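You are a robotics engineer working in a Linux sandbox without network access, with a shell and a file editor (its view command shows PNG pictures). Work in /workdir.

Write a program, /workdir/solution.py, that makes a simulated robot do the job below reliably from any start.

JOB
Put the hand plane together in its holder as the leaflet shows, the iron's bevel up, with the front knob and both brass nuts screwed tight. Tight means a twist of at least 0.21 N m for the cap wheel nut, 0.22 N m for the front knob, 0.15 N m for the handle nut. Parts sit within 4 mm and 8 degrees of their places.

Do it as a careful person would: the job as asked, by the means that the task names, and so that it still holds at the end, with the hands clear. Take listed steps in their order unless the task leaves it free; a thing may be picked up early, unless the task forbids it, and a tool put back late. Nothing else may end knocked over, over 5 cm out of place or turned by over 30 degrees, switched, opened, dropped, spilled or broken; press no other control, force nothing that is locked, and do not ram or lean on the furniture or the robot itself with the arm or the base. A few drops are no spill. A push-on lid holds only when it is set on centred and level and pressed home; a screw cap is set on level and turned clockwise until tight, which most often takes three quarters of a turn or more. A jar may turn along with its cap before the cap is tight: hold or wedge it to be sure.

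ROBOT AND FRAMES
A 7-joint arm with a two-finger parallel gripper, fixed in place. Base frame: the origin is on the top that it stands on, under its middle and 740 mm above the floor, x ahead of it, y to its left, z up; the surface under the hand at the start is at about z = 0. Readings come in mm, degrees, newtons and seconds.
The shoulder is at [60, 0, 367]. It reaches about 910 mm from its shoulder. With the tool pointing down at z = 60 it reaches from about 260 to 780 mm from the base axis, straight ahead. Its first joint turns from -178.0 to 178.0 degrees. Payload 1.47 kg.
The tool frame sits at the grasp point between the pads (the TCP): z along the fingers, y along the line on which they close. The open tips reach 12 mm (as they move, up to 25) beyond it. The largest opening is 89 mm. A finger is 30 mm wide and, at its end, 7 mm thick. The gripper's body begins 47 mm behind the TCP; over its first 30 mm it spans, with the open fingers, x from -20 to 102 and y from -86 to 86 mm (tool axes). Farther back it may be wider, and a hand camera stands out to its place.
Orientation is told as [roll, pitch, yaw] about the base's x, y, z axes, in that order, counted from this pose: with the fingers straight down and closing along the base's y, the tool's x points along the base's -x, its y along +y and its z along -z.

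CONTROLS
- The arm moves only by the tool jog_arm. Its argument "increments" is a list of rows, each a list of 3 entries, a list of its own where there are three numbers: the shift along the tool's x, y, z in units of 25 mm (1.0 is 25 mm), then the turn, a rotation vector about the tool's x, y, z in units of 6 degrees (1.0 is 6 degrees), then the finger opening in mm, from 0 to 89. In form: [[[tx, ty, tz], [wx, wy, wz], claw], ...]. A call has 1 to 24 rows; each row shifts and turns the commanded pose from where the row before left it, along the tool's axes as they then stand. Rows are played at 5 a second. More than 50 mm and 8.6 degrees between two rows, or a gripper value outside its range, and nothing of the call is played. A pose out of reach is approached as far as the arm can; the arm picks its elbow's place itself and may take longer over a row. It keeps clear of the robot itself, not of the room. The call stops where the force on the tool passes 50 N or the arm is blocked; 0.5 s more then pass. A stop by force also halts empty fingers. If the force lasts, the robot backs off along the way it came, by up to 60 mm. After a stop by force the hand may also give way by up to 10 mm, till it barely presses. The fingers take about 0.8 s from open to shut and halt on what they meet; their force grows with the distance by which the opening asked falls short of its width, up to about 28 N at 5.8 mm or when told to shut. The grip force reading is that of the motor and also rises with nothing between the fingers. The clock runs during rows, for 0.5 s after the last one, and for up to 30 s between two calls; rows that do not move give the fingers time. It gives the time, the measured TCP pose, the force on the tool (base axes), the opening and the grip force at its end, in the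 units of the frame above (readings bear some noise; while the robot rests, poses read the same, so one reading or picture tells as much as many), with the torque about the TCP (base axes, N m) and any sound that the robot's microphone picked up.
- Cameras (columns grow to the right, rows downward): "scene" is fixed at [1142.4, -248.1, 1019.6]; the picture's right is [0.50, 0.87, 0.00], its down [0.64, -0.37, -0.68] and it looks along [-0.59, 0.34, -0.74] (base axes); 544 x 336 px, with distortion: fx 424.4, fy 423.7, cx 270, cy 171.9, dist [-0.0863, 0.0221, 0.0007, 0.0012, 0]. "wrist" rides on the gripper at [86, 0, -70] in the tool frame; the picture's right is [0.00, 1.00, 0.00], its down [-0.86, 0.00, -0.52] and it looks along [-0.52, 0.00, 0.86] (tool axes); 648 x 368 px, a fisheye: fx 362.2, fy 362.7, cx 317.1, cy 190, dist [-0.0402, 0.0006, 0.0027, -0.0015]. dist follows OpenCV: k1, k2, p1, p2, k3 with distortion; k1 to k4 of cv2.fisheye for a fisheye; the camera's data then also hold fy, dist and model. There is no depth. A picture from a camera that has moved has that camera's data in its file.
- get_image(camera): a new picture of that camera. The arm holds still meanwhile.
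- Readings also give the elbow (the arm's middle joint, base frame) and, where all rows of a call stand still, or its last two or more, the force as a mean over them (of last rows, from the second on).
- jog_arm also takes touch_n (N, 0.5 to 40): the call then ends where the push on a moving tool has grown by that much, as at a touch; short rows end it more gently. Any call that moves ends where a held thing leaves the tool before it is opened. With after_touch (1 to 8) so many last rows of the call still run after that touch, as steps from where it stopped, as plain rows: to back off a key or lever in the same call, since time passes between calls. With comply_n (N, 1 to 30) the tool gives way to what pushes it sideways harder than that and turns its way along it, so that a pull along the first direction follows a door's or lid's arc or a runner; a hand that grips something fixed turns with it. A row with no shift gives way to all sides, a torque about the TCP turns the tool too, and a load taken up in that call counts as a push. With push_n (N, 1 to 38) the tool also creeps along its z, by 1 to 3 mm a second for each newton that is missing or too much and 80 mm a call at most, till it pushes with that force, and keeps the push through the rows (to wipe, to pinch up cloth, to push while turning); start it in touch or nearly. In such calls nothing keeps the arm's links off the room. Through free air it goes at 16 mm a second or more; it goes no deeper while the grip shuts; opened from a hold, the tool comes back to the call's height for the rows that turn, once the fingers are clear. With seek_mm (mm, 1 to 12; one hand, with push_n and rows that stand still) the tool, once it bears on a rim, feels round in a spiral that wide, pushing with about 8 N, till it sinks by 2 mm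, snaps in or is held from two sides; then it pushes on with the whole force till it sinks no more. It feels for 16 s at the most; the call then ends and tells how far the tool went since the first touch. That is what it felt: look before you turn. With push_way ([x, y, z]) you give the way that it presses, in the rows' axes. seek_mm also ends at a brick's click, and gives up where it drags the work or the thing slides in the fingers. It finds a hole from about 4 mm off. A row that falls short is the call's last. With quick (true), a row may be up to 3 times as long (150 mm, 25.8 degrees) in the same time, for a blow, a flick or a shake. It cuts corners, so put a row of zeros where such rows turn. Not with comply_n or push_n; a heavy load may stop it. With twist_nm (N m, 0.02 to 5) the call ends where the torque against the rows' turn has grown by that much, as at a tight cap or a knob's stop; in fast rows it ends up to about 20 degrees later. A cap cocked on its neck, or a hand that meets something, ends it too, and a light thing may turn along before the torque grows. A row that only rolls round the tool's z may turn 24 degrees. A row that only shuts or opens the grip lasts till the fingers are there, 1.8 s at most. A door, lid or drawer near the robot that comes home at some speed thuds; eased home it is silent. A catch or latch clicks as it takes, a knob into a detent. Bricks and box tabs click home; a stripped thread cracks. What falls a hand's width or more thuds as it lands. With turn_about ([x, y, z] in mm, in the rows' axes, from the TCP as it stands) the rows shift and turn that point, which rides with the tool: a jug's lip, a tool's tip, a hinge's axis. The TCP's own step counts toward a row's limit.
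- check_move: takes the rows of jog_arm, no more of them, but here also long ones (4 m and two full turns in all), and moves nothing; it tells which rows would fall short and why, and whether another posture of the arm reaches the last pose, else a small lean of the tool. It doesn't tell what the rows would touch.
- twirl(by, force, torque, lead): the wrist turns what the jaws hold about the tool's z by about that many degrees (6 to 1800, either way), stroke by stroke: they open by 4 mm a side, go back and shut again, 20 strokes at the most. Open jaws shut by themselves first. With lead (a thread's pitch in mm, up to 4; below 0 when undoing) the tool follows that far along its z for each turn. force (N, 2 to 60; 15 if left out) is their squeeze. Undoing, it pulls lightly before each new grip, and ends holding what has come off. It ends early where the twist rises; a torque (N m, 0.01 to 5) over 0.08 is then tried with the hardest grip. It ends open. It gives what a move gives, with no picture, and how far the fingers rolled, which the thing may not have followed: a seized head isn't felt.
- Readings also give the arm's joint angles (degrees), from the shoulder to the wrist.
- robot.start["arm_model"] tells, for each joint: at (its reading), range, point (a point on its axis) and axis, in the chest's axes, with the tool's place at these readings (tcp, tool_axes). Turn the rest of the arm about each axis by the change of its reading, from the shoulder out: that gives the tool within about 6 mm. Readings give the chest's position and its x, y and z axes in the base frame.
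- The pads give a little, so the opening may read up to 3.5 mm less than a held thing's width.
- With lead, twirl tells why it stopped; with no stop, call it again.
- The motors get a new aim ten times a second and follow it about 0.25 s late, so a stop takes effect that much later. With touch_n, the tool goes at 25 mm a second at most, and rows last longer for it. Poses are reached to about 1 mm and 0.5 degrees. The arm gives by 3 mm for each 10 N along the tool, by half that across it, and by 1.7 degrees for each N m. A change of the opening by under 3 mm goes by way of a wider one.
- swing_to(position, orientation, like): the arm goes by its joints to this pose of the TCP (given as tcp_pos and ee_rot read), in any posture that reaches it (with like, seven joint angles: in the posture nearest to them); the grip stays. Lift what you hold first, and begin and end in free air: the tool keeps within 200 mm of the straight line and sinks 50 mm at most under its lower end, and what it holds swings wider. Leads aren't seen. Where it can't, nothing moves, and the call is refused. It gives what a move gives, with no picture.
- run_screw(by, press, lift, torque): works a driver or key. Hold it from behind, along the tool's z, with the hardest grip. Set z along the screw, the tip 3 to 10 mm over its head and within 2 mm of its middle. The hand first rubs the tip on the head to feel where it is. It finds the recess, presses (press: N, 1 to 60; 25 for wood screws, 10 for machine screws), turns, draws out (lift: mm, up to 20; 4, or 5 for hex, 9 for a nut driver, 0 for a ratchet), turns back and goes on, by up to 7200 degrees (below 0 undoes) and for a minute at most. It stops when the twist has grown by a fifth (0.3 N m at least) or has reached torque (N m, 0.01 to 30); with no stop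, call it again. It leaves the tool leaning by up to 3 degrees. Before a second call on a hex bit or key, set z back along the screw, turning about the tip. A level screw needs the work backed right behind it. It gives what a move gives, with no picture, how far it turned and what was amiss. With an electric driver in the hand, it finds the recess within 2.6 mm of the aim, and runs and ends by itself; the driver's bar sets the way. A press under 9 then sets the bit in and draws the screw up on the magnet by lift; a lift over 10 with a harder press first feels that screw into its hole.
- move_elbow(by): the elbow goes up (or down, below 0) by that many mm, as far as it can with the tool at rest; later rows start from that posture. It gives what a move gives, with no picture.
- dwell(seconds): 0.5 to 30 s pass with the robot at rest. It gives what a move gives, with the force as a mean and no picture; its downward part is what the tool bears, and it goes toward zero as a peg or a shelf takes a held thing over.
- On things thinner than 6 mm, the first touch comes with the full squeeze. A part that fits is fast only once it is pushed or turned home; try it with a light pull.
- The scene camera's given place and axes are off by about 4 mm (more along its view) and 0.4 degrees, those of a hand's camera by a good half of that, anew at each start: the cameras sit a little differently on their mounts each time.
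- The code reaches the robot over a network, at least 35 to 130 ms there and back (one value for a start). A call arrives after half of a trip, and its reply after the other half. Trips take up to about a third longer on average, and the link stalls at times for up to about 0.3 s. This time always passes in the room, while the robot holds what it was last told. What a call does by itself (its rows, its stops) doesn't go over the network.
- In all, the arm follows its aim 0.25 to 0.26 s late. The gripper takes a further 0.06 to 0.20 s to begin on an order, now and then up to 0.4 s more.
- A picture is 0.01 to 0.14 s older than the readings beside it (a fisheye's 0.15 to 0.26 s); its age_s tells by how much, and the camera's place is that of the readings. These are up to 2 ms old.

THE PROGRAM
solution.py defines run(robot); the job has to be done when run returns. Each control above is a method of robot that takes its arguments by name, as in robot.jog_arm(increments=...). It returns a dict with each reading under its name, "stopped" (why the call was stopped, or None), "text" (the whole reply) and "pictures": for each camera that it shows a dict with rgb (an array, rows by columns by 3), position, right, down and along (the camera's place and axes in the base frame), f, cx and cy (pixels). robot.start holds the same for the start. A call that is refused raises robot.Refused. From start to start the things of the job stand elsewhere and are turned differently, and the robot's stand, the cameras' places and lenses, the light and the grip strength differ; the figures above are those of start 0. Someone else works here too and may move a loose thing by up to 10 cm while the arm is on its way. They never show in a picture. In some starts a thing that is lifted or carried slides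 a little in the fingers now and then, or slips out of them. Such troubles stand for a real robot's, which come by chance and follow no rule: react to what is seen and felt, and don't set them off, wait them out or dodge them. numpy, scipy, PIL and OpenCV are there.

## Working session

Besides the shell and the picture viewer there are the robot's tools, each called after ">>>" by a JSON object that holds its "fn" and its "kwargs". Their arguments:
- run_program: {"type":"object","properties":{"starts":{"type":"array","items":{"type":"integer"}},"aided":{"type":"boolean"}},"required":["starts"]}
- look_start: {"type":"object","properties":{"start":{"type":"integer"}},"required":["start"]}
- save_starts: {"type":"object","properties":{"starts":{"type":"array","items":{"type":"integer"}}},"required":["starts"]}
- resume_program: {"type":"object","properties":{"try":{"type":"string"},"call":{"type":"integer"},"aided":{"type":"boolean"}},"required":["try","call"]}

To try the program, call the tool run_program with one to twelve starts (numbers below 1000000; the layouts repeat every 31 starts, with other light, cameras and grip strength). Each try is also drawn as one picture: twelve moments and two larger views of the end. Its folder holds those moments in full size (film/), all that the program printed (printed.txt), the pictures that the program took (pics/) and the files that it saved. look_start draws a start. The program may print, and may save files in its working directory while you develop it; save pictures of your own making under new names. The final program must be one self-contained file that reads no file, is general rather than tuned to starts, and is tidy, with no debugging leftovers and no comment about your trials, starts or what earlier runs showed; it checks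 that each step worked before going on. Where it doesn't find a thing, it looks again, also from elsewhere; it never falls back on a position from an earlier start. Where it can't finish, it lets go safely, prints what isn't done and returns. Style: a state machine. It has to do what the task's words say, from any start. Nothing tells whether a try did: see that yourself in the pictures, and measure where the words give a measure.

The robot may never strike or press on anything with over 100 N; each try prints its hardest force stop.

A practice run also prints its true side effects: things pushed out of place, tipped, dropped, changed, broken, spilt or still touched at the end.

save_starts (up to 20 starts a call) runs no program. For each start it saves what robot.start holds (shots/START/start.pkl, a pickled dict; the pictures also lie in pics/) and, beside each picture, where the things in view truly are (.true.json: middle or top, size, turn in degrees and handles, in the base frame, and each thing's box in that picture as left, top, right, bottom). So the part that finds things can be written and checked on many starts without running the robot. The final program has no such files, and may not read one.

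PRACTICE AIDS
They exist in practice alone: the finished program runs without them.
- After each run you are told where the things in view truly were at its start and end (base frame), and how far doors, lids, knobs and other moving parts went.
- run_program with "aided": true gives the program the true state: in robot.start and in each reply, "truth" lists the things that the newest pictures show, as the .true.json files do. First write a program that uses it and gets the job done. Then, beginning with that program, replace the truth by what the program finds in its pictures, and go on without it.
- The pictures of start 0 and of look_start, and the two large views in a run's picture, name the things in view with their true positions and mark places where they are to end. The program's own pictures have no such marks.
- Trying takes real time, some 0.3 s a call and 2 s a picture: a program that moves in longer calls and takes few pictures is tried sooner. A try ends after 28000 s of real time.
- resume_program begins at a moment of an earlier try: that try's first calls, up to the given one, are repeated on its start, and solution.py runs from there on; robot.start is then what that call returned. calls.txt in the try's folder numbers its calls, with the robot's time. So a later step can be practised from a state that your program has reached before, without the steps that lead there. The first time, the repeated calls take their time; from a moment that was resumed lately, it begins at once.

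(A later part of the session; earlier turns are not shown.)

```bash
cd /workdir/dev; cat m4_plan.py
```

```text
# ---------------------------------------------------------------- planning

class Chain:
    """The arm's kinematics, from the model that the robot gives."""

    def __init__(self, start):
        model = start["arm_model"]
        chest = np.array(start["chest position"])
        self.at, self.range = np.array(model["at"]), np.array(model["range"])
        self.points, self.axes = np.array(model["point"]) + chest, np.array(model["axis"])
        self.axes /= norm(self.axes)[:, None]
        self.tool = frame(np.array(model["tcp"]) + chest)
        self.tool[:3, :3] = Rotation.from_matrix(np.array(model["tool_axes"]).T).as_matrix()

    def forward(self, q):
        """The tool's pose, and a point on each joint's axis with its direction."""
        turn, shift, points, axes = np.eye(3), np.zeros(3), [], []
        for point, axis, angle in zip(self.points, self.axes, np.radians(q - self.at)):
            points.append(turn @ point + shift)
            axes.append(turn @ axis)
            turn = turn @ cv2.Rodrigues(axis * angle)[0]
            shift = points[-1] - turn @ point
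        pose = frame(shift)
        pose[:3, :3] = turn
        return pose @ self.tool, np.array(points), np.array(axes)

    def solve(self, tool, seed=None):
        """Joint angles with the elbow up and some room to each limit, or None."""
        if norm(apply(tool, (0, 0, -247)) - SHOULDER) > 722:
            return None
        if seed is None:
            wrist = apply(tool, (0, 0, -247)) - SHOULDER
            way = np.degrees(np.arctan2(wrist[1], wrist[0]))
            far = norm(wrist[:2])
            q = np.array([way, np.interp(far, [200, 700], [0, 65]), 0, np.interp(far, [200, 700], [160, 55]),
                          0, 35, wrap(way - split_turn(tool)[1] - 180)])
        else:
            q = np.array(seed, float)
        for _ in range(40):
            pose, points, axes = self.forward(q)
            turn = cv2.Rodrigues(tool[:3, :3] @ pose[:3, :3].T)[0].ravel()
            error = np.r_[tool[:3, 3] - pose[:3, 3], 200 * turn]
            if norm(error) < 0.5:
                break
            jacobian = np.vstack([np.cross(axes, pose[:3, 3] - points).T, 200 * axes.T])
            gain = jacobian.T @ np.linalg.inv(jacobian @ jacobian.T + 30 * np.eye(6))
            relax = -0.3 * np.radians(q) * [0, 0, 1, 0, 0.1, 0, 0] * min(1.0, norm(error) / 20)
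            step = np.degrees(gain @ error + relax - gain @ (jacobian @ relax))
            q = q + step * min(1.0, 20 / np.abs(step).max())
        else:
            return None
        if seed is None:
            q[6] = wrap(q[6])
        roomy = np.all((q > self.range[:, 0] + 9) & (q < self.range[:, 1] - 9))
        return q if roomy and q[3] > 36 else None

    def poses_through(self, postures, step=3.0):
        """The tool's poses while the joints go evenly from each posture to the next."""
        return [self.forward(q)[0] for a, b in zip(postures, postures[1:])
                for q in np.linspace(a, b, int(norm(b - a) / step) + 2)[1:]]

    def forearm(self, q):
        """Points along the links from the elbow to the flange."""
        points = self.forward(q)[1]
        return np.vstack([np.linspace(points[3], points[4], 6), np.linspace(points[4], points[6], 4)])


LINK_RADIUS = 58
PALM = np.vstack([box_points((-27, -53, -80), (27, 53, -42), 10), box_points((-37, -53, -150), (37, 53, -80)),
                  box_points((-57, -21, -115), (-35, 21, -75), 10), box_points((75, -14, -100), (108, 14, -61), 10),
                  np.linspace((38, 0, -124), (80, 0, -90), 7)])


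@functools.cache
def hand_points(opening):
    tip, side = tip_reach(opening), opening / 2
    knuckle = np.array([0, np.interp(opening, [10, 89], [57, 88]), np.interp(opening, [10, 60, 89], [-38, -52, -68])])
    finger = np.vstack([box_points((-15, side, tip - 15), (15, side + 7, tip), 6),
                        box_points((-15, side, tip - 48), (15, side + 13, tip - 15), 8),
                        *(np.linspace((x, side + 13, tip - 38), knuckle + (x, 0, 0), 6) for x in (-8, 8)),
                        np.linspace(knuckle, (0, 50, -88), 4)])
    return np.vstack([finger, finger * [1, -1, 1], PALM])


class World:
    """What is known of the bench, and the free room that it leaves."""

    def __init__(self, chain):
        self.chain = chain
        self.holder = self.plane = self.leaflet = self.rest = None
        self.loose = {}
        self.fitted = []

    def height_of(self, part, point):
        """The height of what a part near this point lies on."""
        resting = part is IRON and (self.rest is None or norm((point - self.rest[:3, 3])[:2]) < 45)
        return REST_HEIGHT if resting else 0.0

    def stands(self, part, pose):
        """Whether a part at this pose stands the right way up on the mat or on its rest."""
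        return tilt_of(pose) < 6 and abs(pose[2, 3] - self.height_of(part, pose[:3, 3])) < 3

    def room_distance(self, points):
        """The distance of each point from the robot's stand, the walls and the leaflet."""
        found = [box_distance(points, (-135, -130, 60), (135, 210, 100)) - 5,
                 post_distance(points, (0, 0), 112, 70), post_distance(points, SHOULDER[:2], 66, 420),
                 post_distance(points, (-100, 165), 45, 2000)]
        if self.holder is not None:
            local = apply(inv(self.holder), points)
            found += [BACK_WALL - local[:, 1], SIDE_WALLS - np.abs(local[:, 0])]
        if self.leaflet is not None:
            local = apply(inv(self.leaflet), points)
            lean = np.radians(LEAFLET_LEAN)
            found.append(np.maximum(
                box_distance(local, (-LEAFLET_WIDTH / 2, 0, 0), (LEAFLET_WIDTH / 2, LEAFLET_DEPTH, LEAFLET_HEIGHT)),
                local[:, 2] * np.sin(lean) - local[:, 1] * np.cos(lean)))
        return np.min(found, axis=0)

    def clearance(self, points, without=None):
        """The least distance of the points from anything but the bench top and one part."""
        least = self.room_distance(points).min()
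        points = points[points[:, 2] < 200]
        if len(points) == 0:
            return least
        found = [part.distance(pose, points) for part, pose in self.loose.items() if part is not without]
        if self.rest is not None:
            found.append(IRON_REST.distance(self.rest, points))
        if self.plane is not None:
            found.append(PLANE.distance(self.plane, points))
            found += [part.distance(self.plane @ part.seat, points) for part in self.fitted]
        return min([least] + [d.min() for d in found])

    def free(self, tool, q, cloud, margin, without=None, link_margin=LINK_RADIUS):
        points = apply(tool, cloud)
        links = self.chain.forearm(q)
        return (points[:, 2].min() > min(margin, 0.0) - 0.5 and self.clearance(points, without) > margin
                and self.clearance(links) > link_margin and links[:, 2].min() > 78)

    def posture(self, tool, cloud, margin, without=None):
        """The joint angles at a pose if the arm reaches it and stands free there, else None."""
        if self.clearance(apply(tool, cloud), without) <= margin:
            return None
        q = self.chain.solve(tool)
        return q if q is not None and self.free(tool, q, cloud, margin, without) else None

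    def route(self, start, q, goal, cloud, low):
        """The poses of a free way from `start` to `goal`, or None. A `low` way rises as late as it can."""
        q_goal = self.chain.solve(goal)
        if q_goal is None:
            return None
        a, b = start[:3, 3], goal[:3, 3]
        turn = wrap(split_turn(goal)[1] - split_turn(start)[1])
        expected = (q_goal[0] + q_goal[2] - q[0] - q[2]) - (q_goal[6] - q[6])
        turn += 360 * round((expected - turn) / 360)
        ends = [self.clearance(apply(pose, cloud)) for pose in (start, goal)]
        between = (a[:2] + b[:2]) / 2 - SHOULDER[:2]
        detours = [[], [SHOULDER[:2] + between / max(norm(between), 1) * 420]]
        if self.holder is not None:
            xa, xb = (apply(inv(self.holder), p)[0] for p in (a, b))
            detours += [[apply(self.holder, (x, y, 0))[:2] for x in xs]
                        for y in (-40, -180) for xs in ([xa], [xb], [xa, xb], [0])]
        below = max(pose[2, 3] - apply(pose, cloud)[:, 2].min() for pose in (start, goal))
        back = (a - b) * (1, 1, 0) / max(norm((a - b)[:2]), 130)
        tries = [[a, np.r_[b[:2], a[2]] + d * back, b + d * back, b] for d in (100, 130) if low and b[2] > a[2] + 25]
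        tries.append([a, b])
        for height in (below + 75, below + 160, below + 220, below + 300):
            z = max(height, min(a[2], b[2]))
            tries += [[a, np.r_[a[:2], max(z, a[2])], *(np.r_[xy, z] for xy in via), np.r_[b[:2], max(z, b[2])], b]
                      for via in detours]
        for corners in tries:
            poses = interpolate(start, goal, corners, turn)
            if self.follows(poses, q, cloud, (a, b), ends):
                return poses
        return None

    def follows(self, poses, q, cloud, ends, end_clearances):
        """Whether the arm gets through these poses; the margin shrinks towards tight ends."""
        margins = [min([20.0] + [0.7 * c - 1 + 0.15 * norm(pose[:3, 3] - p)
                                 for p, c in zip(ends, end_clearances)]) for pose in poses]
        if any(self.clearance(apply(pose, cloud)) <= m for pose, m in zip(poses, margins)):
            return False
        misses, link_margin = 0, min(self.clearance(self.chain.forearm(q)) - 3, LINK_RADIUS)
        for i, (pose, margin) in enumerate(zip(poses, margins)):
            solved = self.chain.solve(pose, q)
            if solved is None and misses == i and i < 4:
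                misses += 1
                continue
            if solved is None or not self.free(pose, solved, cloud, margin, link_margin=link_margin):
                return False
            q = solved
        return True


def interpolate(start, goal, corners, turn, step=22.0, step_turn=4.0):
    """Poses along the corners; the hand turns on all legs but an upright first and last one."""
    (lean_a, yaw), (lean_b, _) = split_turn(start), split_turn(goal)
    legs = list(zip(corners, corners[1:]))
    shares = np.array([norm((b - a)[:2]) + 1e-3 * (len(legs) == 1 or 0 < i < len(legs) - 1)
                       for i, (a, b) in enumerate(legs)])
    done = np.r_[0, np.cumsum(shares)] / shares.sum()
    swing = abs(turn) + norm(lean_b - lean_a)
    poses = []
    for (a, b), s0, s1 in zip(legs, done, done[1:]):
        n = int(np.ceil(max(norm(b - a) / step, swing * (s1 - s0) / step_turn) / 2)) * 2
        for u in np.arange(1, n + 1) / max(n, 1):
            s = s0 + (s1 - s0) * u
            poses.append(tool_pose(a + (b - a) * u, yaw + turn * s, lean_a + (lean_b - lean_a) * s))
    return poses or [goal]


def hover_over(tool, distance):
    """The pose from which the hand comes in to a grasp."""
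    return tool @ frame((0, 0, -distance))


def can_pick(world, part, pose, grasp, margin=3):
    """Whether the hand gets to a grasp, with the fingers open, and away again."""
    tool, cloud = pose @ grasp.tool, hand_points(grasp.opening)
    return (world.clearance(apply(tool, hand_points(grasp.width)), part) > margin - 1
            and all(world.posture(hover_over(tool, h), cloud, margin + h / 15, part) is not None
                    for h in (0, 15, 35, 70))
            and all(part.distance(pose, apply(hover_over(tool, h), cloud)).min() > 2 for h in range(0, 60, 10)))


RELEASE_TURNS = np.array([frame(pitch=lean, roll=roll) @ DOWN
                          for lean in range(-70, 71, 5) for roll in (0, -10, 10, -20, 20, -30, 30)])


@functools.cache
def hand_corners(width, opening):
    points = np.vstack([hand_points(width), hand_points(opening)])
    return points[ConvexHull(points).vertices]


def releases(part, held, grasp):
    """The costs and the tool's poses for letting go of a held part over the mat at the origin.

    The cheapest leave the part upright, with the least way to fall and the least lean of the hand.
    """
    turns = np.concatenate([[moved_to(inv(held), 0)], RELEASE_TURNS])
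    ups = turns[:, 2, :3].T
    part_low = (apply(held, part.corners) @ ups).min(0)
    height = np.maximum(-part_low, 1 - (hand_corners(grasp.width, grasp.opening) @ ups).min(0))
    tilt, lean = (np.degrees(np.arccos(np.clip(c, -1, 1))) for c in (held[:3, 2] @ ups, -ups[2]))
    turns[:, :3, 3] = -turns[:, :3, :3] @ apply(held, part.middle)
    turns[:, 2, 3] = height
    costs = tilt / 4 + np.clip(tilt - 5, 0, 8) / 2 + (height + part_low) / 3 + lean / 30 + np.maximum(lean - 70, 0)
    return costs, turns


def pad_contact(part, grasp):
    """How surely the pads meet the part face to face, from 0 to 1."""
    points = apply(inv(grasp.tool), part.skin)
    depth = tip_reach(grasp.width) - points[:, 2]
    inset = np.min([depth, 34 - depth, 15 - np.abs(points[:, 0])], 0)
    between = (np.abs(points[:, 0]) < 15) & (depth > 0) & (depth < 48)
    faces = []
    for side in (-1, 1):
        out = np.where(between, side * points[:, 1], -np.inf)
        if abs(out.max() - grasp.width / 2) > 2:
            return 0.0
        faces.append(np.flatnonzero(out > out.max() - 0.6))
        faces[-1] = faces[-1][np.argsort(-inset[faces[-1]])[:40]]
    askew = norm(points[faces[0], None, ::2] - points[faces[1], ::2]).min()
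    return min(1.0, *(inset[face[0]] / 6 for face in faces)) * (askew < 2 + 0.33 * grasp.width)


def fetches(part, pose):
    """Grasps that bring a part to a better place or stand it up, the most promising first."""
    found = []
    for pinch in part.pinches:
        for axis in pinch.directions(pose):
            slope = np.degrees(np.arcsin(np.clip(axis[2], -1, 1)))
            base = frame(apply(pose, pinch.centre), np.degrees(np.arctan2(-axis[0], axis[1])), roll=slope)
            for lean, side, roll, (depth, play) in itertools.product(
                    range(-70, 71, 10) if abs(slope) < 50 else (), (0, 180), (0, -7, 7, -13, 13, -19, 19),
                    ((13, 15), (9, 15), (5, 15), (11, 8), (7, 8), (3, 8))):
                tips = base @ frame(pitch=lean) @ frame(yaw=side, roll=roll) @ frame((0, 0, -depth))
                grasp = Grasp(tips, pinch.width, play=play)
                lowest = apply(grasp.tool, hand_corners(grasp.width, grasp.opening))[:, 2].min()
                grasp.tool = inv(pose) @ raised(grasp.tool, max(0, 1 - lowest))
                if (contact := pad_contact(part, grasp)) > 0.4:
                    grasp.cost = (pinch.cost + abs(lean) / 20 + abs(roll) / 4 + abs(slope) / 10 + (15 - play) / 5
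                                  + 4 * (1 - contact) + releases(part, inv(grasp.tool), grasp)[0].min())
                    found.append(grasp)
    return sorted(found, key=lambda grasp: grasp.cost)


def freedom(world, part, pose):
    """How free a part lies: its distance from other things, from under the robot's stand and from the end of reach."""
    points = apply(pose, part.cloud)
    middle = points.mean(0, keepdims=True) * (1, 1, 0)
    return min(world.clearance(points + 3 * Z, part), world.room_distance(middle + 90 * Z)[0] / 2 - 35,
               (780 - norm(middle[0, :2] - SHOULDER[:2])) / 2)


def pushes(world, part, pose):
    """Straight pushes with shut fingers, as the tool's first and last pose; those that free a part most come first."""
    found, cloud, hull = [], hand_points(0), hand_corners(0, 0)
    for way in range(0, 360, 30):
        lane = frame(apply(pose, part.middle) * (1, 1, 0), way)
        points = apply(inv(lane) @ pose, part.skin)
        room = [freedom(world, part, frame(d * lane[:3, 0]) @ pose) for d in (15, 30, 45)]
        for height, side, yaw, pitch, roll in itertools.product(
                (1.5, 0.4 * points[:, 2].max()), np.array([0, 0.7, -0.7]) * points[:, 1].max(),
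                (90, -90, 0, 180), (0, 30, -30, 55, -55), (0, 22, -22)):
            tool = frame(yaw=yaw, pitch=pitch, roll=roll) @ DOWN
            hand = apply(tool, hull)
            lowest = hand[hand[:, 2] < hand[:, 2].min() + 1].mean(0)
            cost = (height / 4 + abs(side) / 4 + abs(pitch) / 8 + abs(roll) / 4
                    - min(room) - min(room[-1], 30) / 2)
            found.append((cost, lane @ frame((-part.size, side, height + 0.5) - lowest) @ tool, lane[:3, 0]))
    for _, first, way in sorted(found, key=lambda f: f[0]):
        if world.clearance(apply(frame(way * part.size / 2) @ first, PALM[::4]), part) < -20:
            continue
        for _ in range(8):
            gaps = part.distance(pose, apply(first, cloud))
            first = frame(way * min(gaps.min() - 3, part.size / 2)) @ first
        if gaps.min() > 4 or cloud[gaps.argmin(), 2] < 0:
            continue
        way_in = [hover_over(first, h) for h in (0, 20, 50)]
        if (all(part.distance(pose, apply(tool, cloud)).min() > 2 for tool in way_in)
                and all(world.posture(tool, cloud, 1, part) is not None for tool in way_in)):
            steps = list(itertools.takewhile(lambda tool: world.posture(tool, cloud, 1, part) is not None,
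                                             (frame(way * d) @ first for d in range(10, 61, 10))))
            if len(steps) >= 3:
                yield first, steps[-1]
```

```bash
cd /workdir; for s in 102 99; do echo "=== $s"; grep -v "hypothesis\|^   stock\|truth-held" runs/042_start$s/log.txt | tail -45 | cut -c1-200; done
```

```text
=== 102
[528 t=1168 v169] approach plane iron
   grasp True w 51 lean 0.00 cost 0.00 stood True
[531 t=1175 v170] search plane iron
   examine [300.52 170.91  10.  ]
   exam 26
   found 0.92 171 172 173
   bevel {-1: [np.float32(0.58329713)], 1: [np.float32(0.10442388), np.float32(0.0715698)]}
[544 t=1205 v174] resume plane iron
[544 t=1205 v174] approach plane iron
   grasp True w 51 lean 0.00 cost 0.00 stood True
[547 t=1212 v175] search plane iron
   examine [300.61 170.86  10.  ]
   exam 27
   found 0.89 176 177 178
   bevel {-1: [np.float32(0.60825753)], 1: [np.float32(-0.006108165), np.float32(0.023592532)]}
[558 t=1240 v179] resume plane iron
[558 t=1240 v179] approach plane iron
   grasp True w 51 lean 0.00 cost 0.00 stood True
[561 t=1246 v180] search plane iron
   examine [300.66 170.99  10.  ]
   exam 28
   found 0.92 181 182 183
   bevel {-1: [np.float32(0.67602444)], 1: [np.float32(0.05102837), np.float32(0.0816648)]}
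[573 t=1276 v184] resume plane iron
[573 t=1276 v184] approach plane iron
   grasp True w 51 lean 0.00 cost 0.00 stood True
[576 t=1282 v185] search plane iron
   examine [300.16 171.    10.  ]
   exam 29
   found 0.91 186 187 188
   bevel {-1: [np.float32(0.6553757)], 1: [np.float32(0.070941746), np.float32(0.048781037)]}
[587 t=1310 v189] resume plane iron
[587 t=1310 v189] approach plane iron
   grasp True w 51 lean 0.00 cost 0.00 stood True
[590 t=1318 v190] search plane iron
   examine [300.64 170.81  10.  ]
   exam 30
   found 0.86 191 192 193
   bevel {-1: [np.float32(0.57397085)], 1: [np.float32(-0.065092325), np.float32(-0.014567971)]}
[602 t=1347 v194] resume plane iron
[602 t=1347 v194] approach plane iron
[602 t=1347 v194] give_up plane iron
Not fitted: plane iron, lever cap, cap wheel nut, mouth lever, front knob, plane handle, handle nut
END calls 603 t 1349.9 pictures 194 cpu 129
FITTED 1 troubles 0
=== 99
[896 t=1899 v254] search cap wheel nut
   examine [364.96 236.68  10.  ]
   exam 32
   found 0.59 255 256 257
[908 t=1929 v258] resume cap wheel nut
[908 t=1929 v258] approach cap wheel nut
   grasp True w 30 lean 0.00 cost 0.00 stood True
[911 t=1934 v259] search cap wheel nut
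   examine [364.85 236.65  10.  ]
   exam 33
   found 0.59 260 261 262
[923 t=1964 v263] resume cap wheel nut
[923 t=1964 v263] approach cap wheel nut
   grasp True w 30 lean 0.00 cost 0.00 stood True
[926 t=1969 v264] search cap wheel nut
   examine [364.68 236.56  10.  ]
   exam 34
   found 0.60 265 266 267
[938 t=1999 v268] resume cap wheel nut
[938 t=1999 v268] approach cap wheel nut
   grasp True w 30 lean 0.00 cost 0.00 stood True
[942 t=2004 v269] search cap wheel nut
   examine [364.79 236.47  10.  ]
   exam 35
   found 0.60 270 271 272
[953 t=2034 v273] resume cap wheel nut
[953 t=2034 v273] approach cap wheel nut
   grasp True w 30 lean 0.00 cost 0.00 stood True
[956 t=2038 v274] search cap wheel nut
   examine [364.56 236.57  10.  ]
   exam 36
   found 0.60 275 276 277
[968 t=2068 v278] resume cap wheel nut
[968 t=2068 v278] approach cap wheel nut
   grasp True w 30 lean 0.00 cost 0.00 stood True
[971 t=2073 v279] search cap wheel nut
   examine [364.83 236.63  10.  ]
   exam 37
   found 0.60 280 281 282
[982 t=2102 v283] resume cap wheel nut
[982 t=2102 v283] approach cap wheel nut
[982 t=2102 v283] give_up cap wheel nut
Not fitted: cap wheel nut, mouth lever, front knob, plane handle, handle nut
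END calls 983 t 2105.0 pictures 283 cpu 240
FITTED 3 troubles 0
```

```bash
cd /workdir/dev; sed -n 1,330p m3_vision.py
```

```text
# ---------------------------------------------------------------- seeing

NOMINAL_MOUNT = np.array([[0, -0.8558, -0.5173, 85.7], [1, 0, 0, 0], [0, -0.5173, 0.8558, -70.3], [0, 0, 0, 1]])


class View:
    """One picture with its camera. Tints are log colour ratios relative to the bench mat."""

    def __init__(self, picture, tool=None, mount=None, opening=None):
        self.lens, self.tool, self.opening, self.before = picture, tool, opening, None
        self.rgb = picture["rgb"].astype(np.float32)
        self.size = np.array(self.rgb.shape[1::-1])
        if tool is None:
            self.pose = frame(picture["position"])
            self.pose[:3, :3] = np.array([picture["right"], picture["down"], picture["along"]]).T
        else:
            self.pose = tool @ mount
        log = np.log(cv2.GaussianBlur(self.rgb, (0, 0), 0.7) + 8)
        tint = np.dstack([log[..., 0] - log[..., 1], log[..., 2] - log[..., 1], log[..., 1]])
        teal = (tint[..., 0] < -0.12) & (tint[..., 1] > tint[..., 0]) & (tint[..., 2] > 3.7)
        self.tint = tint - (np.median(tint[teal], axis=0) if teal.sum() > 500 else np.float32([-0.4, 0, 4.8]))
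        self.solid = np.clip(np.maximum(self.tint[..., 0] / 0.36, -self.tint[..., 1] / 0.5), 0, 1)

    def project(self, points, pose=None):
        local = apply(inv(self.pose if pose is None else pose), points)
        k, z = self.lens["dist"], local[..., 2]
        if self.lens["model"] == "fisheye":
            radius = np.maximum(norm(local[..., :2]), 1e-9)
            angle = np.minimum(np.arctan2(radius, z), 1.45)
            flat = local[..., :2] * (angle * np.polyval([*k[3::-1], 1], angle ** 2) / radius)[..., None]
        else:
            flat = local[..., :2] / np.maximum(z, 1.0)[..., None]
            flat = flat * np.polyval([k[1], k[0], 1], np.minimum(norm(flat), 1.2) ** 2)[..., None]
        return flat * (self.lens["f"], self.lens["fy"]) + (self.lens["cx"], self.lens["cy"])

    def onto(self, pixels, z):
        """Where the rays through these pixels meet the level z."""
        flat = (np.asarray(pixels, float) - (self.lens["cx"], self.lens["cy"])) / (self.lens["f"], self.lens["fy"])
        seen, k = np.maximum(norm(flat), 1e-9), self.lens["dist"]
        fisheye = self.lens["model"] == "fisheye"
        true = seen
        for _ in range(6):
            true = seen / np.polyval([*k[3::-1], 1] if fisheye else [k[1], k[0], 1], true ** 2)
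        flat = flat * ((np.tan(true) if fisheye else true) / seen)[..., None]
        rays = np.concatenate([flat, np.ones_like(flat[..., :1])], -1) @ self.pose[:3, :3].T
        return self.pose[:3, 3] + rays * ((z - self.pose[2, 3]) / np.minimum(rays[..., 2], -1e-3))[..., None]

    def scale(self, point):
        """Millimetres per pixel at a point."""
        return norm(point - self.pose[:3, 3]) / self.lens["f"]

    def inside(self, pixels, margin=2):
        return np.all((pixels > margin) & (pixels < self.size - 1 - margin), axis=-1)

    def hull(self, points):
        """The indices of the points that make up a convex piece's outline, or None if it is behind."""
        local = apply(inv(self.pose), points)
        if local[:, 2].max() < 5:
            return None
        flat = local[:, :2] / np.maximum(local[:, 2:], 5)
        return cv2.convexHull((flat * 400).astype(np.float32), returnPoints=False).ravel()

    def mask(self, pieces, pose=np.eye(4), grow=0):
        """The pixels that convex pieces cover."""
        out = np.zeros(self.rgb.shape[:2], np.uint8)
        for piece in pieces:
            points = apply(pose, piece)
            order = self.hull(points)
            if order is not None:
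                rim = np.linspace(points[order], points[np.roll(order, -1)], 1 if len(order) > 10 else 12,
                                  endpoint=False, axis=1).reshape(-1, 3)
                cv2.fillPoly(out, [np.round(self.project(rim) * 8).astype(np.int32)], 1, shift=3)
        return cv2.dilate(out, np.ones((2 * grow + 1,) * 2, np.uint8)) if grow else out

    def fingers(self):
        if self.tool is None:
            return np.zeros(self.rgb.shape[:2], np.uint8)
        tip, side = tip_reach(self.opening), self.opening / 2
        finger = [block((-15, side, tip - 20), (15, side + 7, tip)),
                  block((-16, side, tip - 70), (16, side + 15, tip - 14))]
        return self.mask(finger + [piece * (1, -1, 1) for piece in finger], self.tool, grow=2)


def sample(image, pixels):
    flat = np.asarray(pixels, np.float32).reshape(-1, pixels.shape[-2], 2)
    out = cv2.remap(image, flat[..., 0], flat[..., 1], cv2.INTER_LINEAR, borderMode=cv2.BORDER_REPLICATE)
    return out.reshape(pixels.shape[:-1] + image.shape[2:])


def match_plan(views, z, patches, around, reach, yaws, cell=4.0):
    """The level pose near `around` at which rectangles show what they should, and its score."""
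    steps = np.arange(-reach - 250, reach + 251, cell)
    grid = np.dstack([*np.meshgrid(steps + around[0], steps + around[1]), np.full((len(steps),) * 2, z)])
    sums, count = {"mat": 0.0, "solid": 0.0, "dark": 0.0, "wood": 0.0}, 1e-3
    for view in views:
        pixels = view.project(grid)
        seen = view.inside(pixels) & (sample(view.fingers(), pixels) == 0)
        solid, tint = sample(view.solid, pixels), sample(view.tint, pixels)
        for name, value in (("mat", solid < 0.5), ("solid", solid >= 0.5), ("dark", tint[..., 2] < -0.55),
                            ("wood", (tint[..., 0] > 0.27) & (tint[..., 2] > -0.55))):
            sums[name] = sums[name] + value * seen
        count = count + seen
    half = int(250 / cell)
    local = np.dstack(np.meshgrid(*[np.arange(-half, half + 1) * cell] * 2))
    best = (-1.0, None)
    for yaw in yaws:
        turned, total = local @ frame(yaw=yaw)[:2, :2], 0.0
        for name, rectangles in patches:
            kernel = np.any([np.all((turned >= low) & (turned <= high), -1) for low, high in rectangles], 0)
            total = total + cv2.matchTemplate(np.float32(sums[name] / count), np.float32(kernel / kernel.sum()),
                                              cv2.TM_CCORR) / len(patches)
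        row, column = np.unravel_index(total.argmax(), total.shape)
        if total[row, column] > best[0]:
            best = (total[row, column], frame((*grid[row + half, column + half, :2], 0), yaw))
    return best[1], best[0]


HOLDER_PLAN = [("dark", [((-138, -20), (138, 20))]),
               ("wood", [((-160, 36), (160, 52)), ((-160, -52), (160, -36))]),
               ("wood", [((149, -50), (163, 50)), ((-163, -50), (-149, 50))]),
               ("mat", [((-170, 60), (170, 70)), ((-170, -70), (170, -60))]),
               ("mat", [((172, -55), (184, 55)), ((-184, -55), (-172, 55))])]
LEAFLET_PLAN = [("solid", [((-208, 2), (208, 14))]), ("mat", [((-208, -14), (208, -2))]),
                ("solid", [((-208, 2), (-185, 10)), ((185, 2), (208, 10))]),
                ("mat", [((-240, -6), (-214, 8)), ((214, -6), (240, 8))])]


def find_fixtures(views):
    """The rough poses of the holder and the leaflet, and how clearly both show, from 0 to 1."""
    holder, holder_score = match_plan(views, 12, HOLDER_PLAN, (450, 50), 420, range(0, 180, 3))
    holder = match_plan(views, 12, HOLDER_PLAN, holder[:2, 3], 24, heading(holder) + np.arange(-4, 4.1), 2.0)[0]
    if apply(inv(holder), (0, 0, 0))[1] > 0:
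        holder = holder @ frame(yaw=180)
    leaflet, leaflet_score = match_plan(views, 0, LEAFLET_PLAN, apply(holder, (-30, 110, 0)), 160,
                                        heading(holder) + np.arange(-14, 15, 2))
    note("holder", holder_score, "leaflet", leaflet_score, untwist(inv(holder) @ leaflet))
    return holder, leaflet, min(holder_score, leaflet_score + 0.1)


def outline(view, pieces, marks, pose, hidden, spacing=3.0):
    """Points on a thing's visible outline and marks: (in its frame, outward normals, on the outline?)."""
    points, ahead, outer = [], [], []
    for index, piece in enumerate(list(pieces) + list(marks)):
        world = apply(pose, piece)
        order = view.hull(world)
        if order is None:
            continue
        loop = piece[np.r_[order, order[0]]]
        pixels = view.project(apply(pose, loop))
        along = np.r_[0, np.cumsum(norm(np.diff(pixels, axis=0)))]
        at = np.arange(0.3, along[-1], spacing if index < len(pieces) else 1.5)
        here, there = (np.stack([np.interp(at + d, along, c, period=along[-1]) for c in loop.T], -1)
                       for d in (-0.2, 0.2))
        points.append((here + there) / 2)
        ahead.append(there)
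        outer.append(np.full(len(at), index < len(pieces)))
    if not points:
        return np.zeros((0, 3)), np.zeros((0, 2)), np.zeros(0, bool)
    points, ahead, outer = np.vstack(points), np.vstack(ahead), np.concatenate(outer)
    pixels = view.project(apply(pose, points))
    tangent = view.project(apply(pose, ahead)) - pixels
    normals = tangent[:, ::-1] * (1, -1) / np.maximum(norm(tangent), 1e-9)[:, None]
    keep = view.inside(pixels, 4) & (sample(hidden, pixels) == 0)
    keep &= ~outer | (sample(view.mask(pieces, pose).astype(np.float32), pixels + 2.0 * normals) < 0.3)
    if (~outer).any():
        eye = apply(inv(pose), view.pose[:3, 3]) - points[~outer]
        path = points[~outer][:, None] + (eye / norm(eye)[:, None])[:, None] * np.arange(2, 40, 1.5)[:, None]
        for piece in pieces:
            planes = ConvexHull(piece).equations
            keep[~outer] &= (path @ planes[:, :3].T + planes[:, 3]).max(-1).min(-1) > -0.3
    return points[keep], normals[keep], outer[keep]


def edge_profiles(view, pixels, normals, outer, reach, on_mat):
    """How much each step along each normal looks like the thing's edge."""
    steps = np.arange(-reach - 0.5, reach + 0.6, 0.5)
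    line = pixels[:, None] + steps[:, None] * normals[:, None]
    sideways = normals[:, None, ::-1] * (1, -1)
    colour = sum(sample(view.rgb, line + d * sideways) for d in (-1, 0, 1)) / 3
    change = colour[:, 2:] - colour[:, :-2]
    strength = norm(change - 0.6 * change.mean(-1, keepdims=True)) / (colour[:, 1:-1].mean(-1).mean(-1)[:, None] + 30)
    if on_mat:
        drop = (sample(view.solid, line - 2 * normals[:, None]) - sample(view.solid, line + 2 * normals[:, None]))
        strength[outer] *= np.clip(drop[outer, 1:-1] * 1.5, 0.05, 1)
    return steps[1:-1], strength


def fit_edges(views, pieces, marks, pose, spread, reaches=(6, 3, 2), on_mat=True, carried=False, hidden=None,
              prior=None):
    """Refines a pose on the edges in the views. Returns it with the share of edges that agree.

    `spread` is the expected error of the prior pose along and about its own axes. A carried
    thing's pose is in the tool's frame.
    """
    spread, prior = np.asarray(spread, float), pose if prior is None else prior
    free = spread > 0
    hidden = hidden or [view.fingers() for view in views]
    share = 0.0

    def posed(x):
        six = np.zeros(6)
        six[free] = x
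        return prior @ twist(six)

    for reach in reaches:
        found = []
        for view, covered in zip(views, hidden):
            base = view.tool if carried else np.eye(4)
            points, normals, outer = outline(view, pieces, marks, base @ pose, covered)
            if len(points) < 8:
                continue
            pixels = view.project(apply(base @ pose, points))
            steps, strength = edge_profiles(view, pixels, normals, outer, reach, on_mat)
            peak = (strength * np.exp(-0.5 * (steps / reach) ** 2)).argmax(1).clip(1, len(steps) - 2)
            a, b, c = (strength[np.arange(len(peak)), peak + d] for d in (-1, 0, 1))
            offset = steps[peak] + 0.25 * np.clip((c - a) / np.maximum(2 * b - a - c, 1e-6), -2, 2)
            weight = np.clip(b / 0.05, 0, 1) * (b >= 0.95 * np.maximum(a, c))
            found.append((view, base, points, normals, pixels + offset[:, None] * normals, outer, weight))
        if not found:
            return pose, 0.0

        def misfit(x):
            return np.concatenate([((v.project(apply(base @ posed(x), p)) - seen) * n).sum(1)
                                   for v, base, p, n, seen, _, _ in found])

        outer, weights = (np.concatenate([f[i] for f in found]) for i in (-2, -1))
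        x = robust_fit(misfit, untwist(inv(prior) @ pose)[free], spread[free], weights / 2,
                       (reach / 2, reach / 3, reach / 4, reach / 4))
        pose = posed(x)
        agree = (np.abs(misfit(x)) < 1.0) & (weights > 0.4)
        share = float(np.mean([agree[kind].mean() for kind in (outer, ~outer) if kind.sum() >= 4]))
    return pose, share


def edge_strength(view, pixels, normals):
    """From 0 to 1, how clearly an edge with each normal runs through each pixel."""
    log = np.log(cv2.GaussianBlur(view.rgb, (0, 0), 0.8) + 25)
    dx, dy = (sample(cv2.Sobel(log, cv2.CV_32F, *d, scale=1 / 8), pixels) for d in ((1, 0), (0, 1)))
    across, along = (norm(c - 0.6 * c.mean(-1, keepdims=True))
                     for c in (dx * normals[:, :1] + dy * normals[:, 1:], dy * normals[:, :1] - dx * normals[:, 1:]))
    clear = np.maximum(across - 0.7 * along, 0)
    return clear / (clear + 0.03)


class Hold:
    """A part in the hand. Its edges in a first picture tell later how far it has tipped and slid."""

    def __init__(self, view, part, pose):
        self.first = self.pose = pose
        self.tipped = self.slid = 0.0
        self.reluctance = (0.03 if part.round else 0.01, 0.04)
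        self.pinch = frame((0, 0, tip_reach(view.opening) - 5))
        points, normals, outer = outline(view, part.pieces, part.marks, view.tool @ pose, view.fingers(), 2.0)
        steps = np.arange(-2, 2.01, 0.25)
        pixels = view.project(apply(view.tool @ pose, points))
        strength = edge_strength(view, pixels + steps[:, None, None] * normals, normals)
        offsets = steps[(strength * np.exp(-0.5 * (steps[:, None] / 4) ** 2)).argmax(0)]
        keep = (strength.max(0) > 0.15) & (np.abs(offsets) < 2)
        self.points, self.normals, self.offsets = points[keep], normals[keep], (offsets[:, None] * normals)[keep]
        self.weights = (strength.max(0) * np.where(outer, 1, 1.5) * (np.abs(normals[:, 1]) + 0.1))[keep]
        self.clarity = self.scores(view, [(0, 0)])[0]

    def posed(self, tipped, slid):
        return frame((0, 0, slid)) @ self.pinch @ frame(pitch=tipped) @ inv(self.pinch) @ self.first

    def shifted(self, tipped, slid):
        return abs(self.tipped) > tipped or abs(self.slid) > slid

    def scores(self, view, motions):
        points = np.array([apply(view.tool @ self.posed(*motion), self.points) for motion in motions])
        strength = edge_strength(view, view.project(points) + self.offsets, self.normals)
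        return strength @ self.weights / self.weights.sum()

    def follow(self, view):
        """Updates the pose from a new picture. Returns how well the edges match, about 1 at best."""
        best = last = np.array([self.tipped, self.slid])
        for tips, slides in ((np.arange(-24, 24.1, 1), np.arange(-4, 24.1, 0.5)),
                             (np.arange(-1, 1.1, 0.25), np.arange(-0.6, 0.61, 0.15))):
            motions = best + np.array(list(itertools.product(tips, slides)))
            scores = self.scores(view, motions) / self.clarity
            chosen = np.argmax(scores - np.abs(motions - last) ** 0.5 @ self.reluctance)
            best = motions[chosen]
        self.tipped, self.slid = best
        self.pose = self.posed(*best)
        return scores[chosen]


ON_BENCH = (20, 20, 0, 0, 0, 30)


def covered(view, world):
    """The pixels that show the hand, the fixed things, or what lies beyond the bench."""
    out = view.fingers() | view.mask(STAND, grow=3) | view.mask(PLANE.pieces, world.plane, grow=4)
    if world.leaflet is not None:
        out |= view.mask(LEAFLET, world.leaflet, grow=5)
    for part in world.fitted:
        out |= view.mask(part.pieces, world.plane @ part.seat, grow=3)
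    coarse = np.dstack(np.meshgrid(*[np.arange(2, n, 4) for n in view.size]))
    local = apply(inv(world.holder), view.onto(coarse, 0))
    x, y = local[..., 0], local[..., 1]
    off = (np.abs(x) > SIDE_WALLS - 20) | (y > BACK_WALL - 15) | (y < BENCH_FRONT + 15)
    return out | cv2.resize(off.astype(np.uint8), tuple(view.size), interpolation=cv2.INTER_NEAREST)


def blobs(view, shown):
    """The patches of a mask that may be parts: (mask, middle pixel, area in square mm, tint)."""
    count, labels, stats, middles = cv2.connectedComponentsWithStats(shown)
    out = []
    for i in range(1, count):
        scale = view.scale(view.onto(middles[i], 10))
        area = stats[i, 4] * scale ** 2
        if stats[i, 4] >= 25 and 60 < area < 14000 and scale < 1.9:
            mask = labels == i
            out.append((mask, middles[i], area, view.tint[mask].mean(0)))
    return out


def not_mat(view):
    return cv2.morphologyEx(np.uint8(view.solid > 0.5), cv2.MORPH_CLOSE, np.ones((3, 3), np.uint8))


def off_colour(part, tint):
    return norm((tint[..., :2] - part.tint) / (0.6 + 0.6 * part.tint[0], 1))


def overlap(view, part, pose, blob, hidden):
    """How well a part at a pose explains a blob, from 0 to 1."""
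    model = view.mask(part.pieces, pose) > hidden
    return np.count_nonzero(model & blob) / np.count_nonzero(model | blob)
```

```bash
cd /workdir/dev; sed -n 330,590p m3_vision.py
```

```text
def cover(view, part, pose, blob, hidden):
    """Shifts and turns a standing part till it covers a blob best."""
    best = overlap(view, part, pose, blob, hidden)
    for step in (6, 3, 1.5):
        moves = [twist(way * step * np.eye(6)[i]) for i in (0, 1, 5)[:3 - part.round] for way in (1, -1)]
        for _ in range(5):
            score, moved = max(((overlap(view, part, pose @ move, blob, hidden), pose @ move) for move in moves),
                               key=lambda tried: tried[0])
            if score <= best:
                break
            best, pose = score, moved
    return pose


def sightings(view, world, parts):
    """Each way in which a blob may be one of the parts, standing: (score, part, pose), the best first."""
    hidden, out = covered(view, world), []
    for (blob, middle, area, tint), part in itertools.product(blobs(view, not_mat(view) & (1 - hidden)), parts):
        off_tint = off_colour(part, tint)
        faces = np.prod(part.high - part.low) / (part.high - part.low)
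        if off_tint > 0.42 or not 0.2 * faces.min() < area < 1.6 * faces.max():
            continue
        z, centre = world.height_of(part, view.onto(middle, 10)), part.cloud.mean(0)
        tries = [frame(view.onto(middle, z + centre[2]), yaw) @ frame(-centre)
                 for yaw in range(0, 360, 360 if part.round else 15)]
        tries.sort(key=lambda pose: -overlap(view, part, pose, blob, hidden))
        if overlap(view, part, tries[0], blob, hidden) < 0.35:
            continue
        others = [pose for pose in tries if abs(wrap(heading(pose) - heading(tries[0]))) > 100]
        for pose in tries[:1] + others[:1]:
            pose, share = fit_edges([view], part.pieces, part.marks, cover(view, part, pose, blob, hidden),
                                    bench_spread(part), (4, 3, 2), hidden=[hidden])
            whole = view.mask(part.pieces, pose)
            visible = np.count_nonzero(whole > hidden) / max(np.count_nonzero(whole), 1)
            visible *= np.mean(view.inside(view.project(apply(pose, part.cloud)), 0))
            score = (0.6 * overlap(view, part, pose, blob, hidden) + 0.4 * share) * min(1.0, 0.3 + 0.8 * visible)
            out.append((score - 0.6 * max(off_tint - 0.15, 0), part, pose))
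    return sorted(out, key=lambda s: -s[0])


def bench_spread(part):
    return ON_BENCH[:5] + (0,) if part.round else ON_BENCH


def changed(view):
    """The pixels that look otherwise than in the earlier picture from the same place."""
    pixels = np.dstack(np.meshgrid(*map(np.arange, view.size)))
    then = sample(view.before.tint, view.before.project(view.onto(pixels, 20)))
    gaps = [norm((view.tint - np.roll(then, shift, (0, 1))) * (1, 1, 0.3))
            for shift in itertools.product((-1, 0, 1), repeat=2)]
    out = cv2.morphologyEx(np.uint8(np.min(gaps, 0) > 0.12), cv2.MORPH_OPEN, np.ones((3, 3), np.uint8))
    return cv2.morphologyEx(out, cv2.MORPH_CLOSE, np.ones((5, 5), np.uint8))


def unexplained(view, world, part):
    """The blobs of a part's colour that no known thing accounts for, and the pixels that tell nothing."""
    hidden = covered(view, world)
    for other, pose in world.loose.items():
        hidden |= view.mask(other.pieces, pose, grow=3)
    if world.rest is not None:
        hidden |= view.mask(IRON_REST.pieces, world.rest, grow=3)
    shown = not_mat(view) & (1 - hidden)
    if view.before is not None:
        compared = hidden & (1 - view.fingers()) & view.mask([block((-230, -120, 0), (230, 120, 60))], world.plane)
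        shown, hidden = shown | compared & changed(view), hidden & (1 - compared)
    return [blob for blob in blobs(view, shown) if off_colour(part, blob[3]) < 0.5], hidden


def clues(views, world, part):
    """The spots at which a missing part may lie."""
    spots, seat = [], apply(world.plane @ part.seat, part.middle)
    for view in views:
        for _, middle, area, _ in unexplained(view, world, part)[0]:
            on_plane = PLANE.distance(world.plane, view.onto(middle[None], 25))[0] < 20
            if area > 1.5 * part.size:
                at_seat = norm(view.onto(middle, seat[2]) - seat) < 15
                spots.append(seat if at_seat else view.onto(middle, 25 if on_plane else 10))
    return spots


class Silhouette:
    """What a view shows of a missing part round a spot."""

    def __init__(self, view, world, part, spot):
        found, self.hidden = unexplained(view, world, part)
        self.view, self.scale, self.shown = view, view.scale(spot), np.zeros_like(self.hidden, bool)
        for mask, middle, _, _ in found:
            if norm(middle - view.project(spot)) * self.scale < 0.7 * part.size + 20:
                self.shown |= mask
        self.pixels = np.float32(np.argwhere(self.shown)[:, ::-1])
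        ruled_out = np.pad((1 - (self.shown | self.hidden))[1:-1, 1:-1], 1)
        self.outside = cv2.distanceTransform(np.uint8(ruled_out), cv2.DIST_L2, 3)

    def misfit(self, clouds):
        """For each cloud of points, how far it juts out of the silhouette and falls short of it."""
        pixels = np.float32(self.view.project(clouds))
        out = np.minimum(sample(self.outside, pixels) * self.scale, 15).mean(1)
        if len(self.pixels):
            some = self.pixels[np.linspace(0, len(self.pixels) - 1, 40).astype(int)]
            squares = ((pixels ** 2).sum(-1)[..., None] - 2 * pixels @ some.T).min(1) + (some ** 2).sum(1)
            out += np.minimum(np.sqrt(np.maximum(squares, 0)) * self.scale, 15).mean(1) * min(1, len(self.pixels) / 200)
        return out

    def overlap(self, part, pose):
        """The areas that the part at a pose and the silhouette share, and that they cover together."""
        model = self.view.mask(part.pieces, pose) > self.hidden
        return np.array([np.sum(model & self.shown), np.sum(model | self.shown)]) * self.scale ** 2


def find_pose(views, world, part, spot):
    """How well a part near a spot explains the views at best, from 0 to 1, and its pose then."""
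    for _ in range(2):
        shapes = [Silhouette(view, world, part, spot) for view in views]
        seen = [shape for shape in shapes if len(shape.pixels)]
        if not seen:
            return 0.0, None
        spot = spot + robust_fit(
            lambda x: np.concatenate([(s.view.project(spot + x) - s.pixels.mean(0)) * s.scale for s in seen]),
            np.zeros(3), np.array([40, 40, 15]), 0.3, (60, 30, 15))

    def clouds_at(turns, places):
        return (part.cloud - centre) @ turns.as_matrix().transpose(0, 2, 1) + places[:, None]

    def misfit(turns, places):
        clouds = clouds_at(turns, places)
        lowest = clouds[..., 2].min(1)
        return sum(shape.misfit(clouds) for shape in shapes) + np.maximum(-lowest, 0.3 * alone * lowest)

    centre, alone = part.cloud.mean(0), world.clearance(spot[None] * (1, 1, 0)) > part.size / 2 + 5
    chance, count, brood = np.random.default_rng(0), 50, 20
    turns = Rotation.concatenate([Rotation.from_rotvec(np.arange(0, 360, 10)[:, None] * Z, degrees=True),
                                  Rotation.from_quat(chance.normal(size=(1500, 4)))])
    places = np.tile(spot, (len(turns), 1))
    lowest = clouds_at(turns, places)[..., 2].min(1)
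    places[:, 2] -= lowest if alone else np.minimum(lowest, 0)
    axes, best = turns.as_matrix()[:, :, 2 * part.round:], []
    for index in np.argsort(misfit(turns, places)):
        if len(best) < count and np.all(norm(axes[best] - axes[index]).max(-1, initial=0) > 0.15):
            best.append(index)
    turns, places = turns[best], places[best]
    for spread in 0.75 ** np.arange(9):
        steps = chance.normal(size=(count * brood, 6)) * spread * (np.arange(count * brood) % brood > 0)[:, None]
        parents = np.arange(count * brood) // brood
        turns = Rotation.from_rotvec(12 * steps[:, 3:], degrees=True) * turns[parents]
        places = places[parents] + 5 * steps[:, :3]
        misfits = misfit(turns, places).reshape(count, brood)
        best = (np.arange(count) * brood + misfits.argmin(1))[np.argsort(misfits.min(1))]
        turns, places = turns[best], places[best]

    def judged(pose):
        pose, share = fit_edges(views, part.pieces, part.marks, pose, (3, 3, 3, 8, 8, 0 if part.round else 8),
                                (4, 3, 2, 2), on_mat=False)
        both, either = sum(shape.overlap(part, pose) for shape in shapes)
        points = apply(pose, part.skin[::4])
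        afloat = max(min(points[:, 2].min(), world.clearance(points)) - 2, -points[:, 2].min() - 2, 0)
        note("   hypothesis tilt %.0f yaw %.0f low %.1f share %.2f iou %.2f" % (tilt_of(pose), heading(pose), apply(pose, part.corners)[:, 2].min(), share, both / either), apply(pose, part.middle))
        return 0.5 * share + 0.5 * both / either - 0.02 * afloat + 0.02 * (tilt_of(pose) < 45), pose

    rough = []
    for turn, place in zip(turns.as_rotvec(degrees=True), places):
        pose = twist(np.r_[place, turn]) @ frame(-centre)
        if len(rough) < 6 and all(angle_between(part, pose, other) > 30 for other in rough):
            rough.append(pose)
    for view in views[-2:]:
        rough += [pose for _, _, pose in sightings(view, world, [part])
                  if norm((apply(pose, centre) - spot)[:2]) < 15][:1]
    found = max(map(judged, rough), key=lambda f: f[0])
    tips = [frame(centre) @ twist(np.r_[0, 0, 0, angle * axis]) @ frame(-centre)
            for axis in (X, Y) for angle in (-16, 16)]
    return max([found] + [judged(found[1] @ tip) for tip in tips], key=lambda f: f[0])


def by_its_bevel(views, pose):
    """The iron's pose, turned round or over as its bevel shows: facing up, that clips a corner on the far side."""
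    upright = pose if tilt_of(pose) < 90 else pose @ IRON_REVERSED
    clipped = {-1: [], 1: []}
    for view in views:
        seen = fit_edges([view], IRON.pieces, IRON.marks, upright, (2, 2, 0, 0, 0, 2), (3, 2, 2))[0]
        eye = apply(inv(seen), view.pose[:3, 3])
        for end in clipped if abs(eye[1]) > 0.28 * eye[2] > 0 else ():
            lines = [[(end * x, -25.5 * np.sign(eye[1]), z) for z in np.arange(0.5, 13, 0.5)] for x in (50.5, 44)]
            corner, flank = solid = sample(view.solid, view.project(apply(seen, np.array(lines))))
            if flank[:4].min() > 0.45 and solid[:, -6:].max() < 0.3:
                clipped[end].append(1 - corner[:13].sum() / flank[:13].sum())
    note("bevel", clipped)
    front, rear = (max(clipped[end], default=0) for end in (-1, 1))
    if rear > max(front, 0.25):
        return upright @ frame(yaw=180)
    return upright @ IRON_REVERSED if clipped[-1] and front < 0.2 else upright


def angle_between(part, pose, other):
    change = inv(pose) @ other
    return tilt_of(change) if part.round else norm(untwist(change)[3:])


def find_screw(view, point, reach):
    """The pixel of the holder's screw near a point, or None."""
    steps = np.arange(-reach - 7, reach + 7.01, 0.2)
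    grid = point + np.dstack([*np.meshgrid(steps, steps), np.zeros((len(steps),) * 2)])
    pixels = view.project(grid)
    if not view.inside(pixels[::10, ::10], -8).all() or sample(view.fingers(), pixels).mean() > 0.02:
        return None
    colour = sample(view.rgb, pixels) + 4
    grey = colour[..., 2] / colour[..., 0]
    head, patch = cv2.GaussianBlur(grey, (0, 0), 7), cv2.GaussianBlur(grey, (0, 0), 3)
    rim = np.max([np.roll(patch, np.round(d[:2]).astype(int), (0, 1)) for d in ring((0, 0, 0), 26, n=8)], 0)
    response = (head - rim)[35:-35, 35:-35]
    if response.max() < 0.06:
        return None
    row, column = np.unravel_index(response.argmax(), response.shape)
    centre = grid[row + 35, column + 35]
    warmth = colour[..., 0] - colour[..., 2] * np.median(1 / grey[norm(grid - centre) < 2.0])
    for _ in range(3):
        radius = norm(grid - centre)
        around = warmth[(radius > 4.6) & (radius < 6)]
        weight = np.clip(1.2 - 1.4 * warmth / max(np.median(around), 1), 0, 1) * (radius < 5)
        if weight.sum() < 1:
            return None
        centre = np.tensordot(weight, grid, 2) / weight.sum()
    clean = np.percentile(around, 5) > 0.6 * np.median(around) and 18 < weight.sum() * 0.04 < 48
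    return view.project(centre) if clean else None


def calibrate(views, holder, mount, reach):
    """Fits the holder's place and the camera's seat on the hand to the screws in the views."""
    seen = [(view, screw, find_screw(view, apply(holder, screw), reach)) for view in views for screw in SCREWS]
    seen = [s for s in seen if s[2] is not None]
    if len(seen) < 4:
        return holder, mount, 0

    def unpack(x):
        return holder @ frame((x[0], x[1], 0), x[2]), NOMINAL_MOUNT @ twist(x[3:])

    def misfit(x):
        place, seat = unpack(x)
        return np.concatenate([view.project(apply(place, screw), view.tool @ seat) - pixel
                               for view, screw, pixel in seen])

    x = robust_fit(misfit, np.r_[0, 0, 0, untwist(inv(NOMINAL_MOUNT) @ mount)],
                   np.array([20, 20, 10, 2, 2, 3, 0.25, 0.25, 0.25]), 3.0, (20, 10, 5, 3, 2, 1.5, 1, 1))
    found, mount = unpack(x)
    for view in views:
        view.pose = view.tool @ mount
    return found, mount, int(np.sum(norm(misfit(x).reshape(-1, 2)) < 1))


def stud_contrast(views, plane):
    """How much brighter the tops of the studs are than the body beside them."""
    found = []
    for view, (x, z) in itertools.product(views, [(FRONT_PIN, 25), (CAP_STUD, 49.5), (REAR_PIN, 28)]):
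        top, beside = (view.project(apply(plane, ring((x, 0, z - 1), r, n=12))) for r in (1.2, 9))
        if view.inside(beside).all() and not sample(view.fingers(), beside).any():
            found.append(np.median(sample(view.tint, top)[:, 2]) - np.median(sample(view.tint, beside)[:, 2]))
    return np.mean(found) if found else 0.0
```

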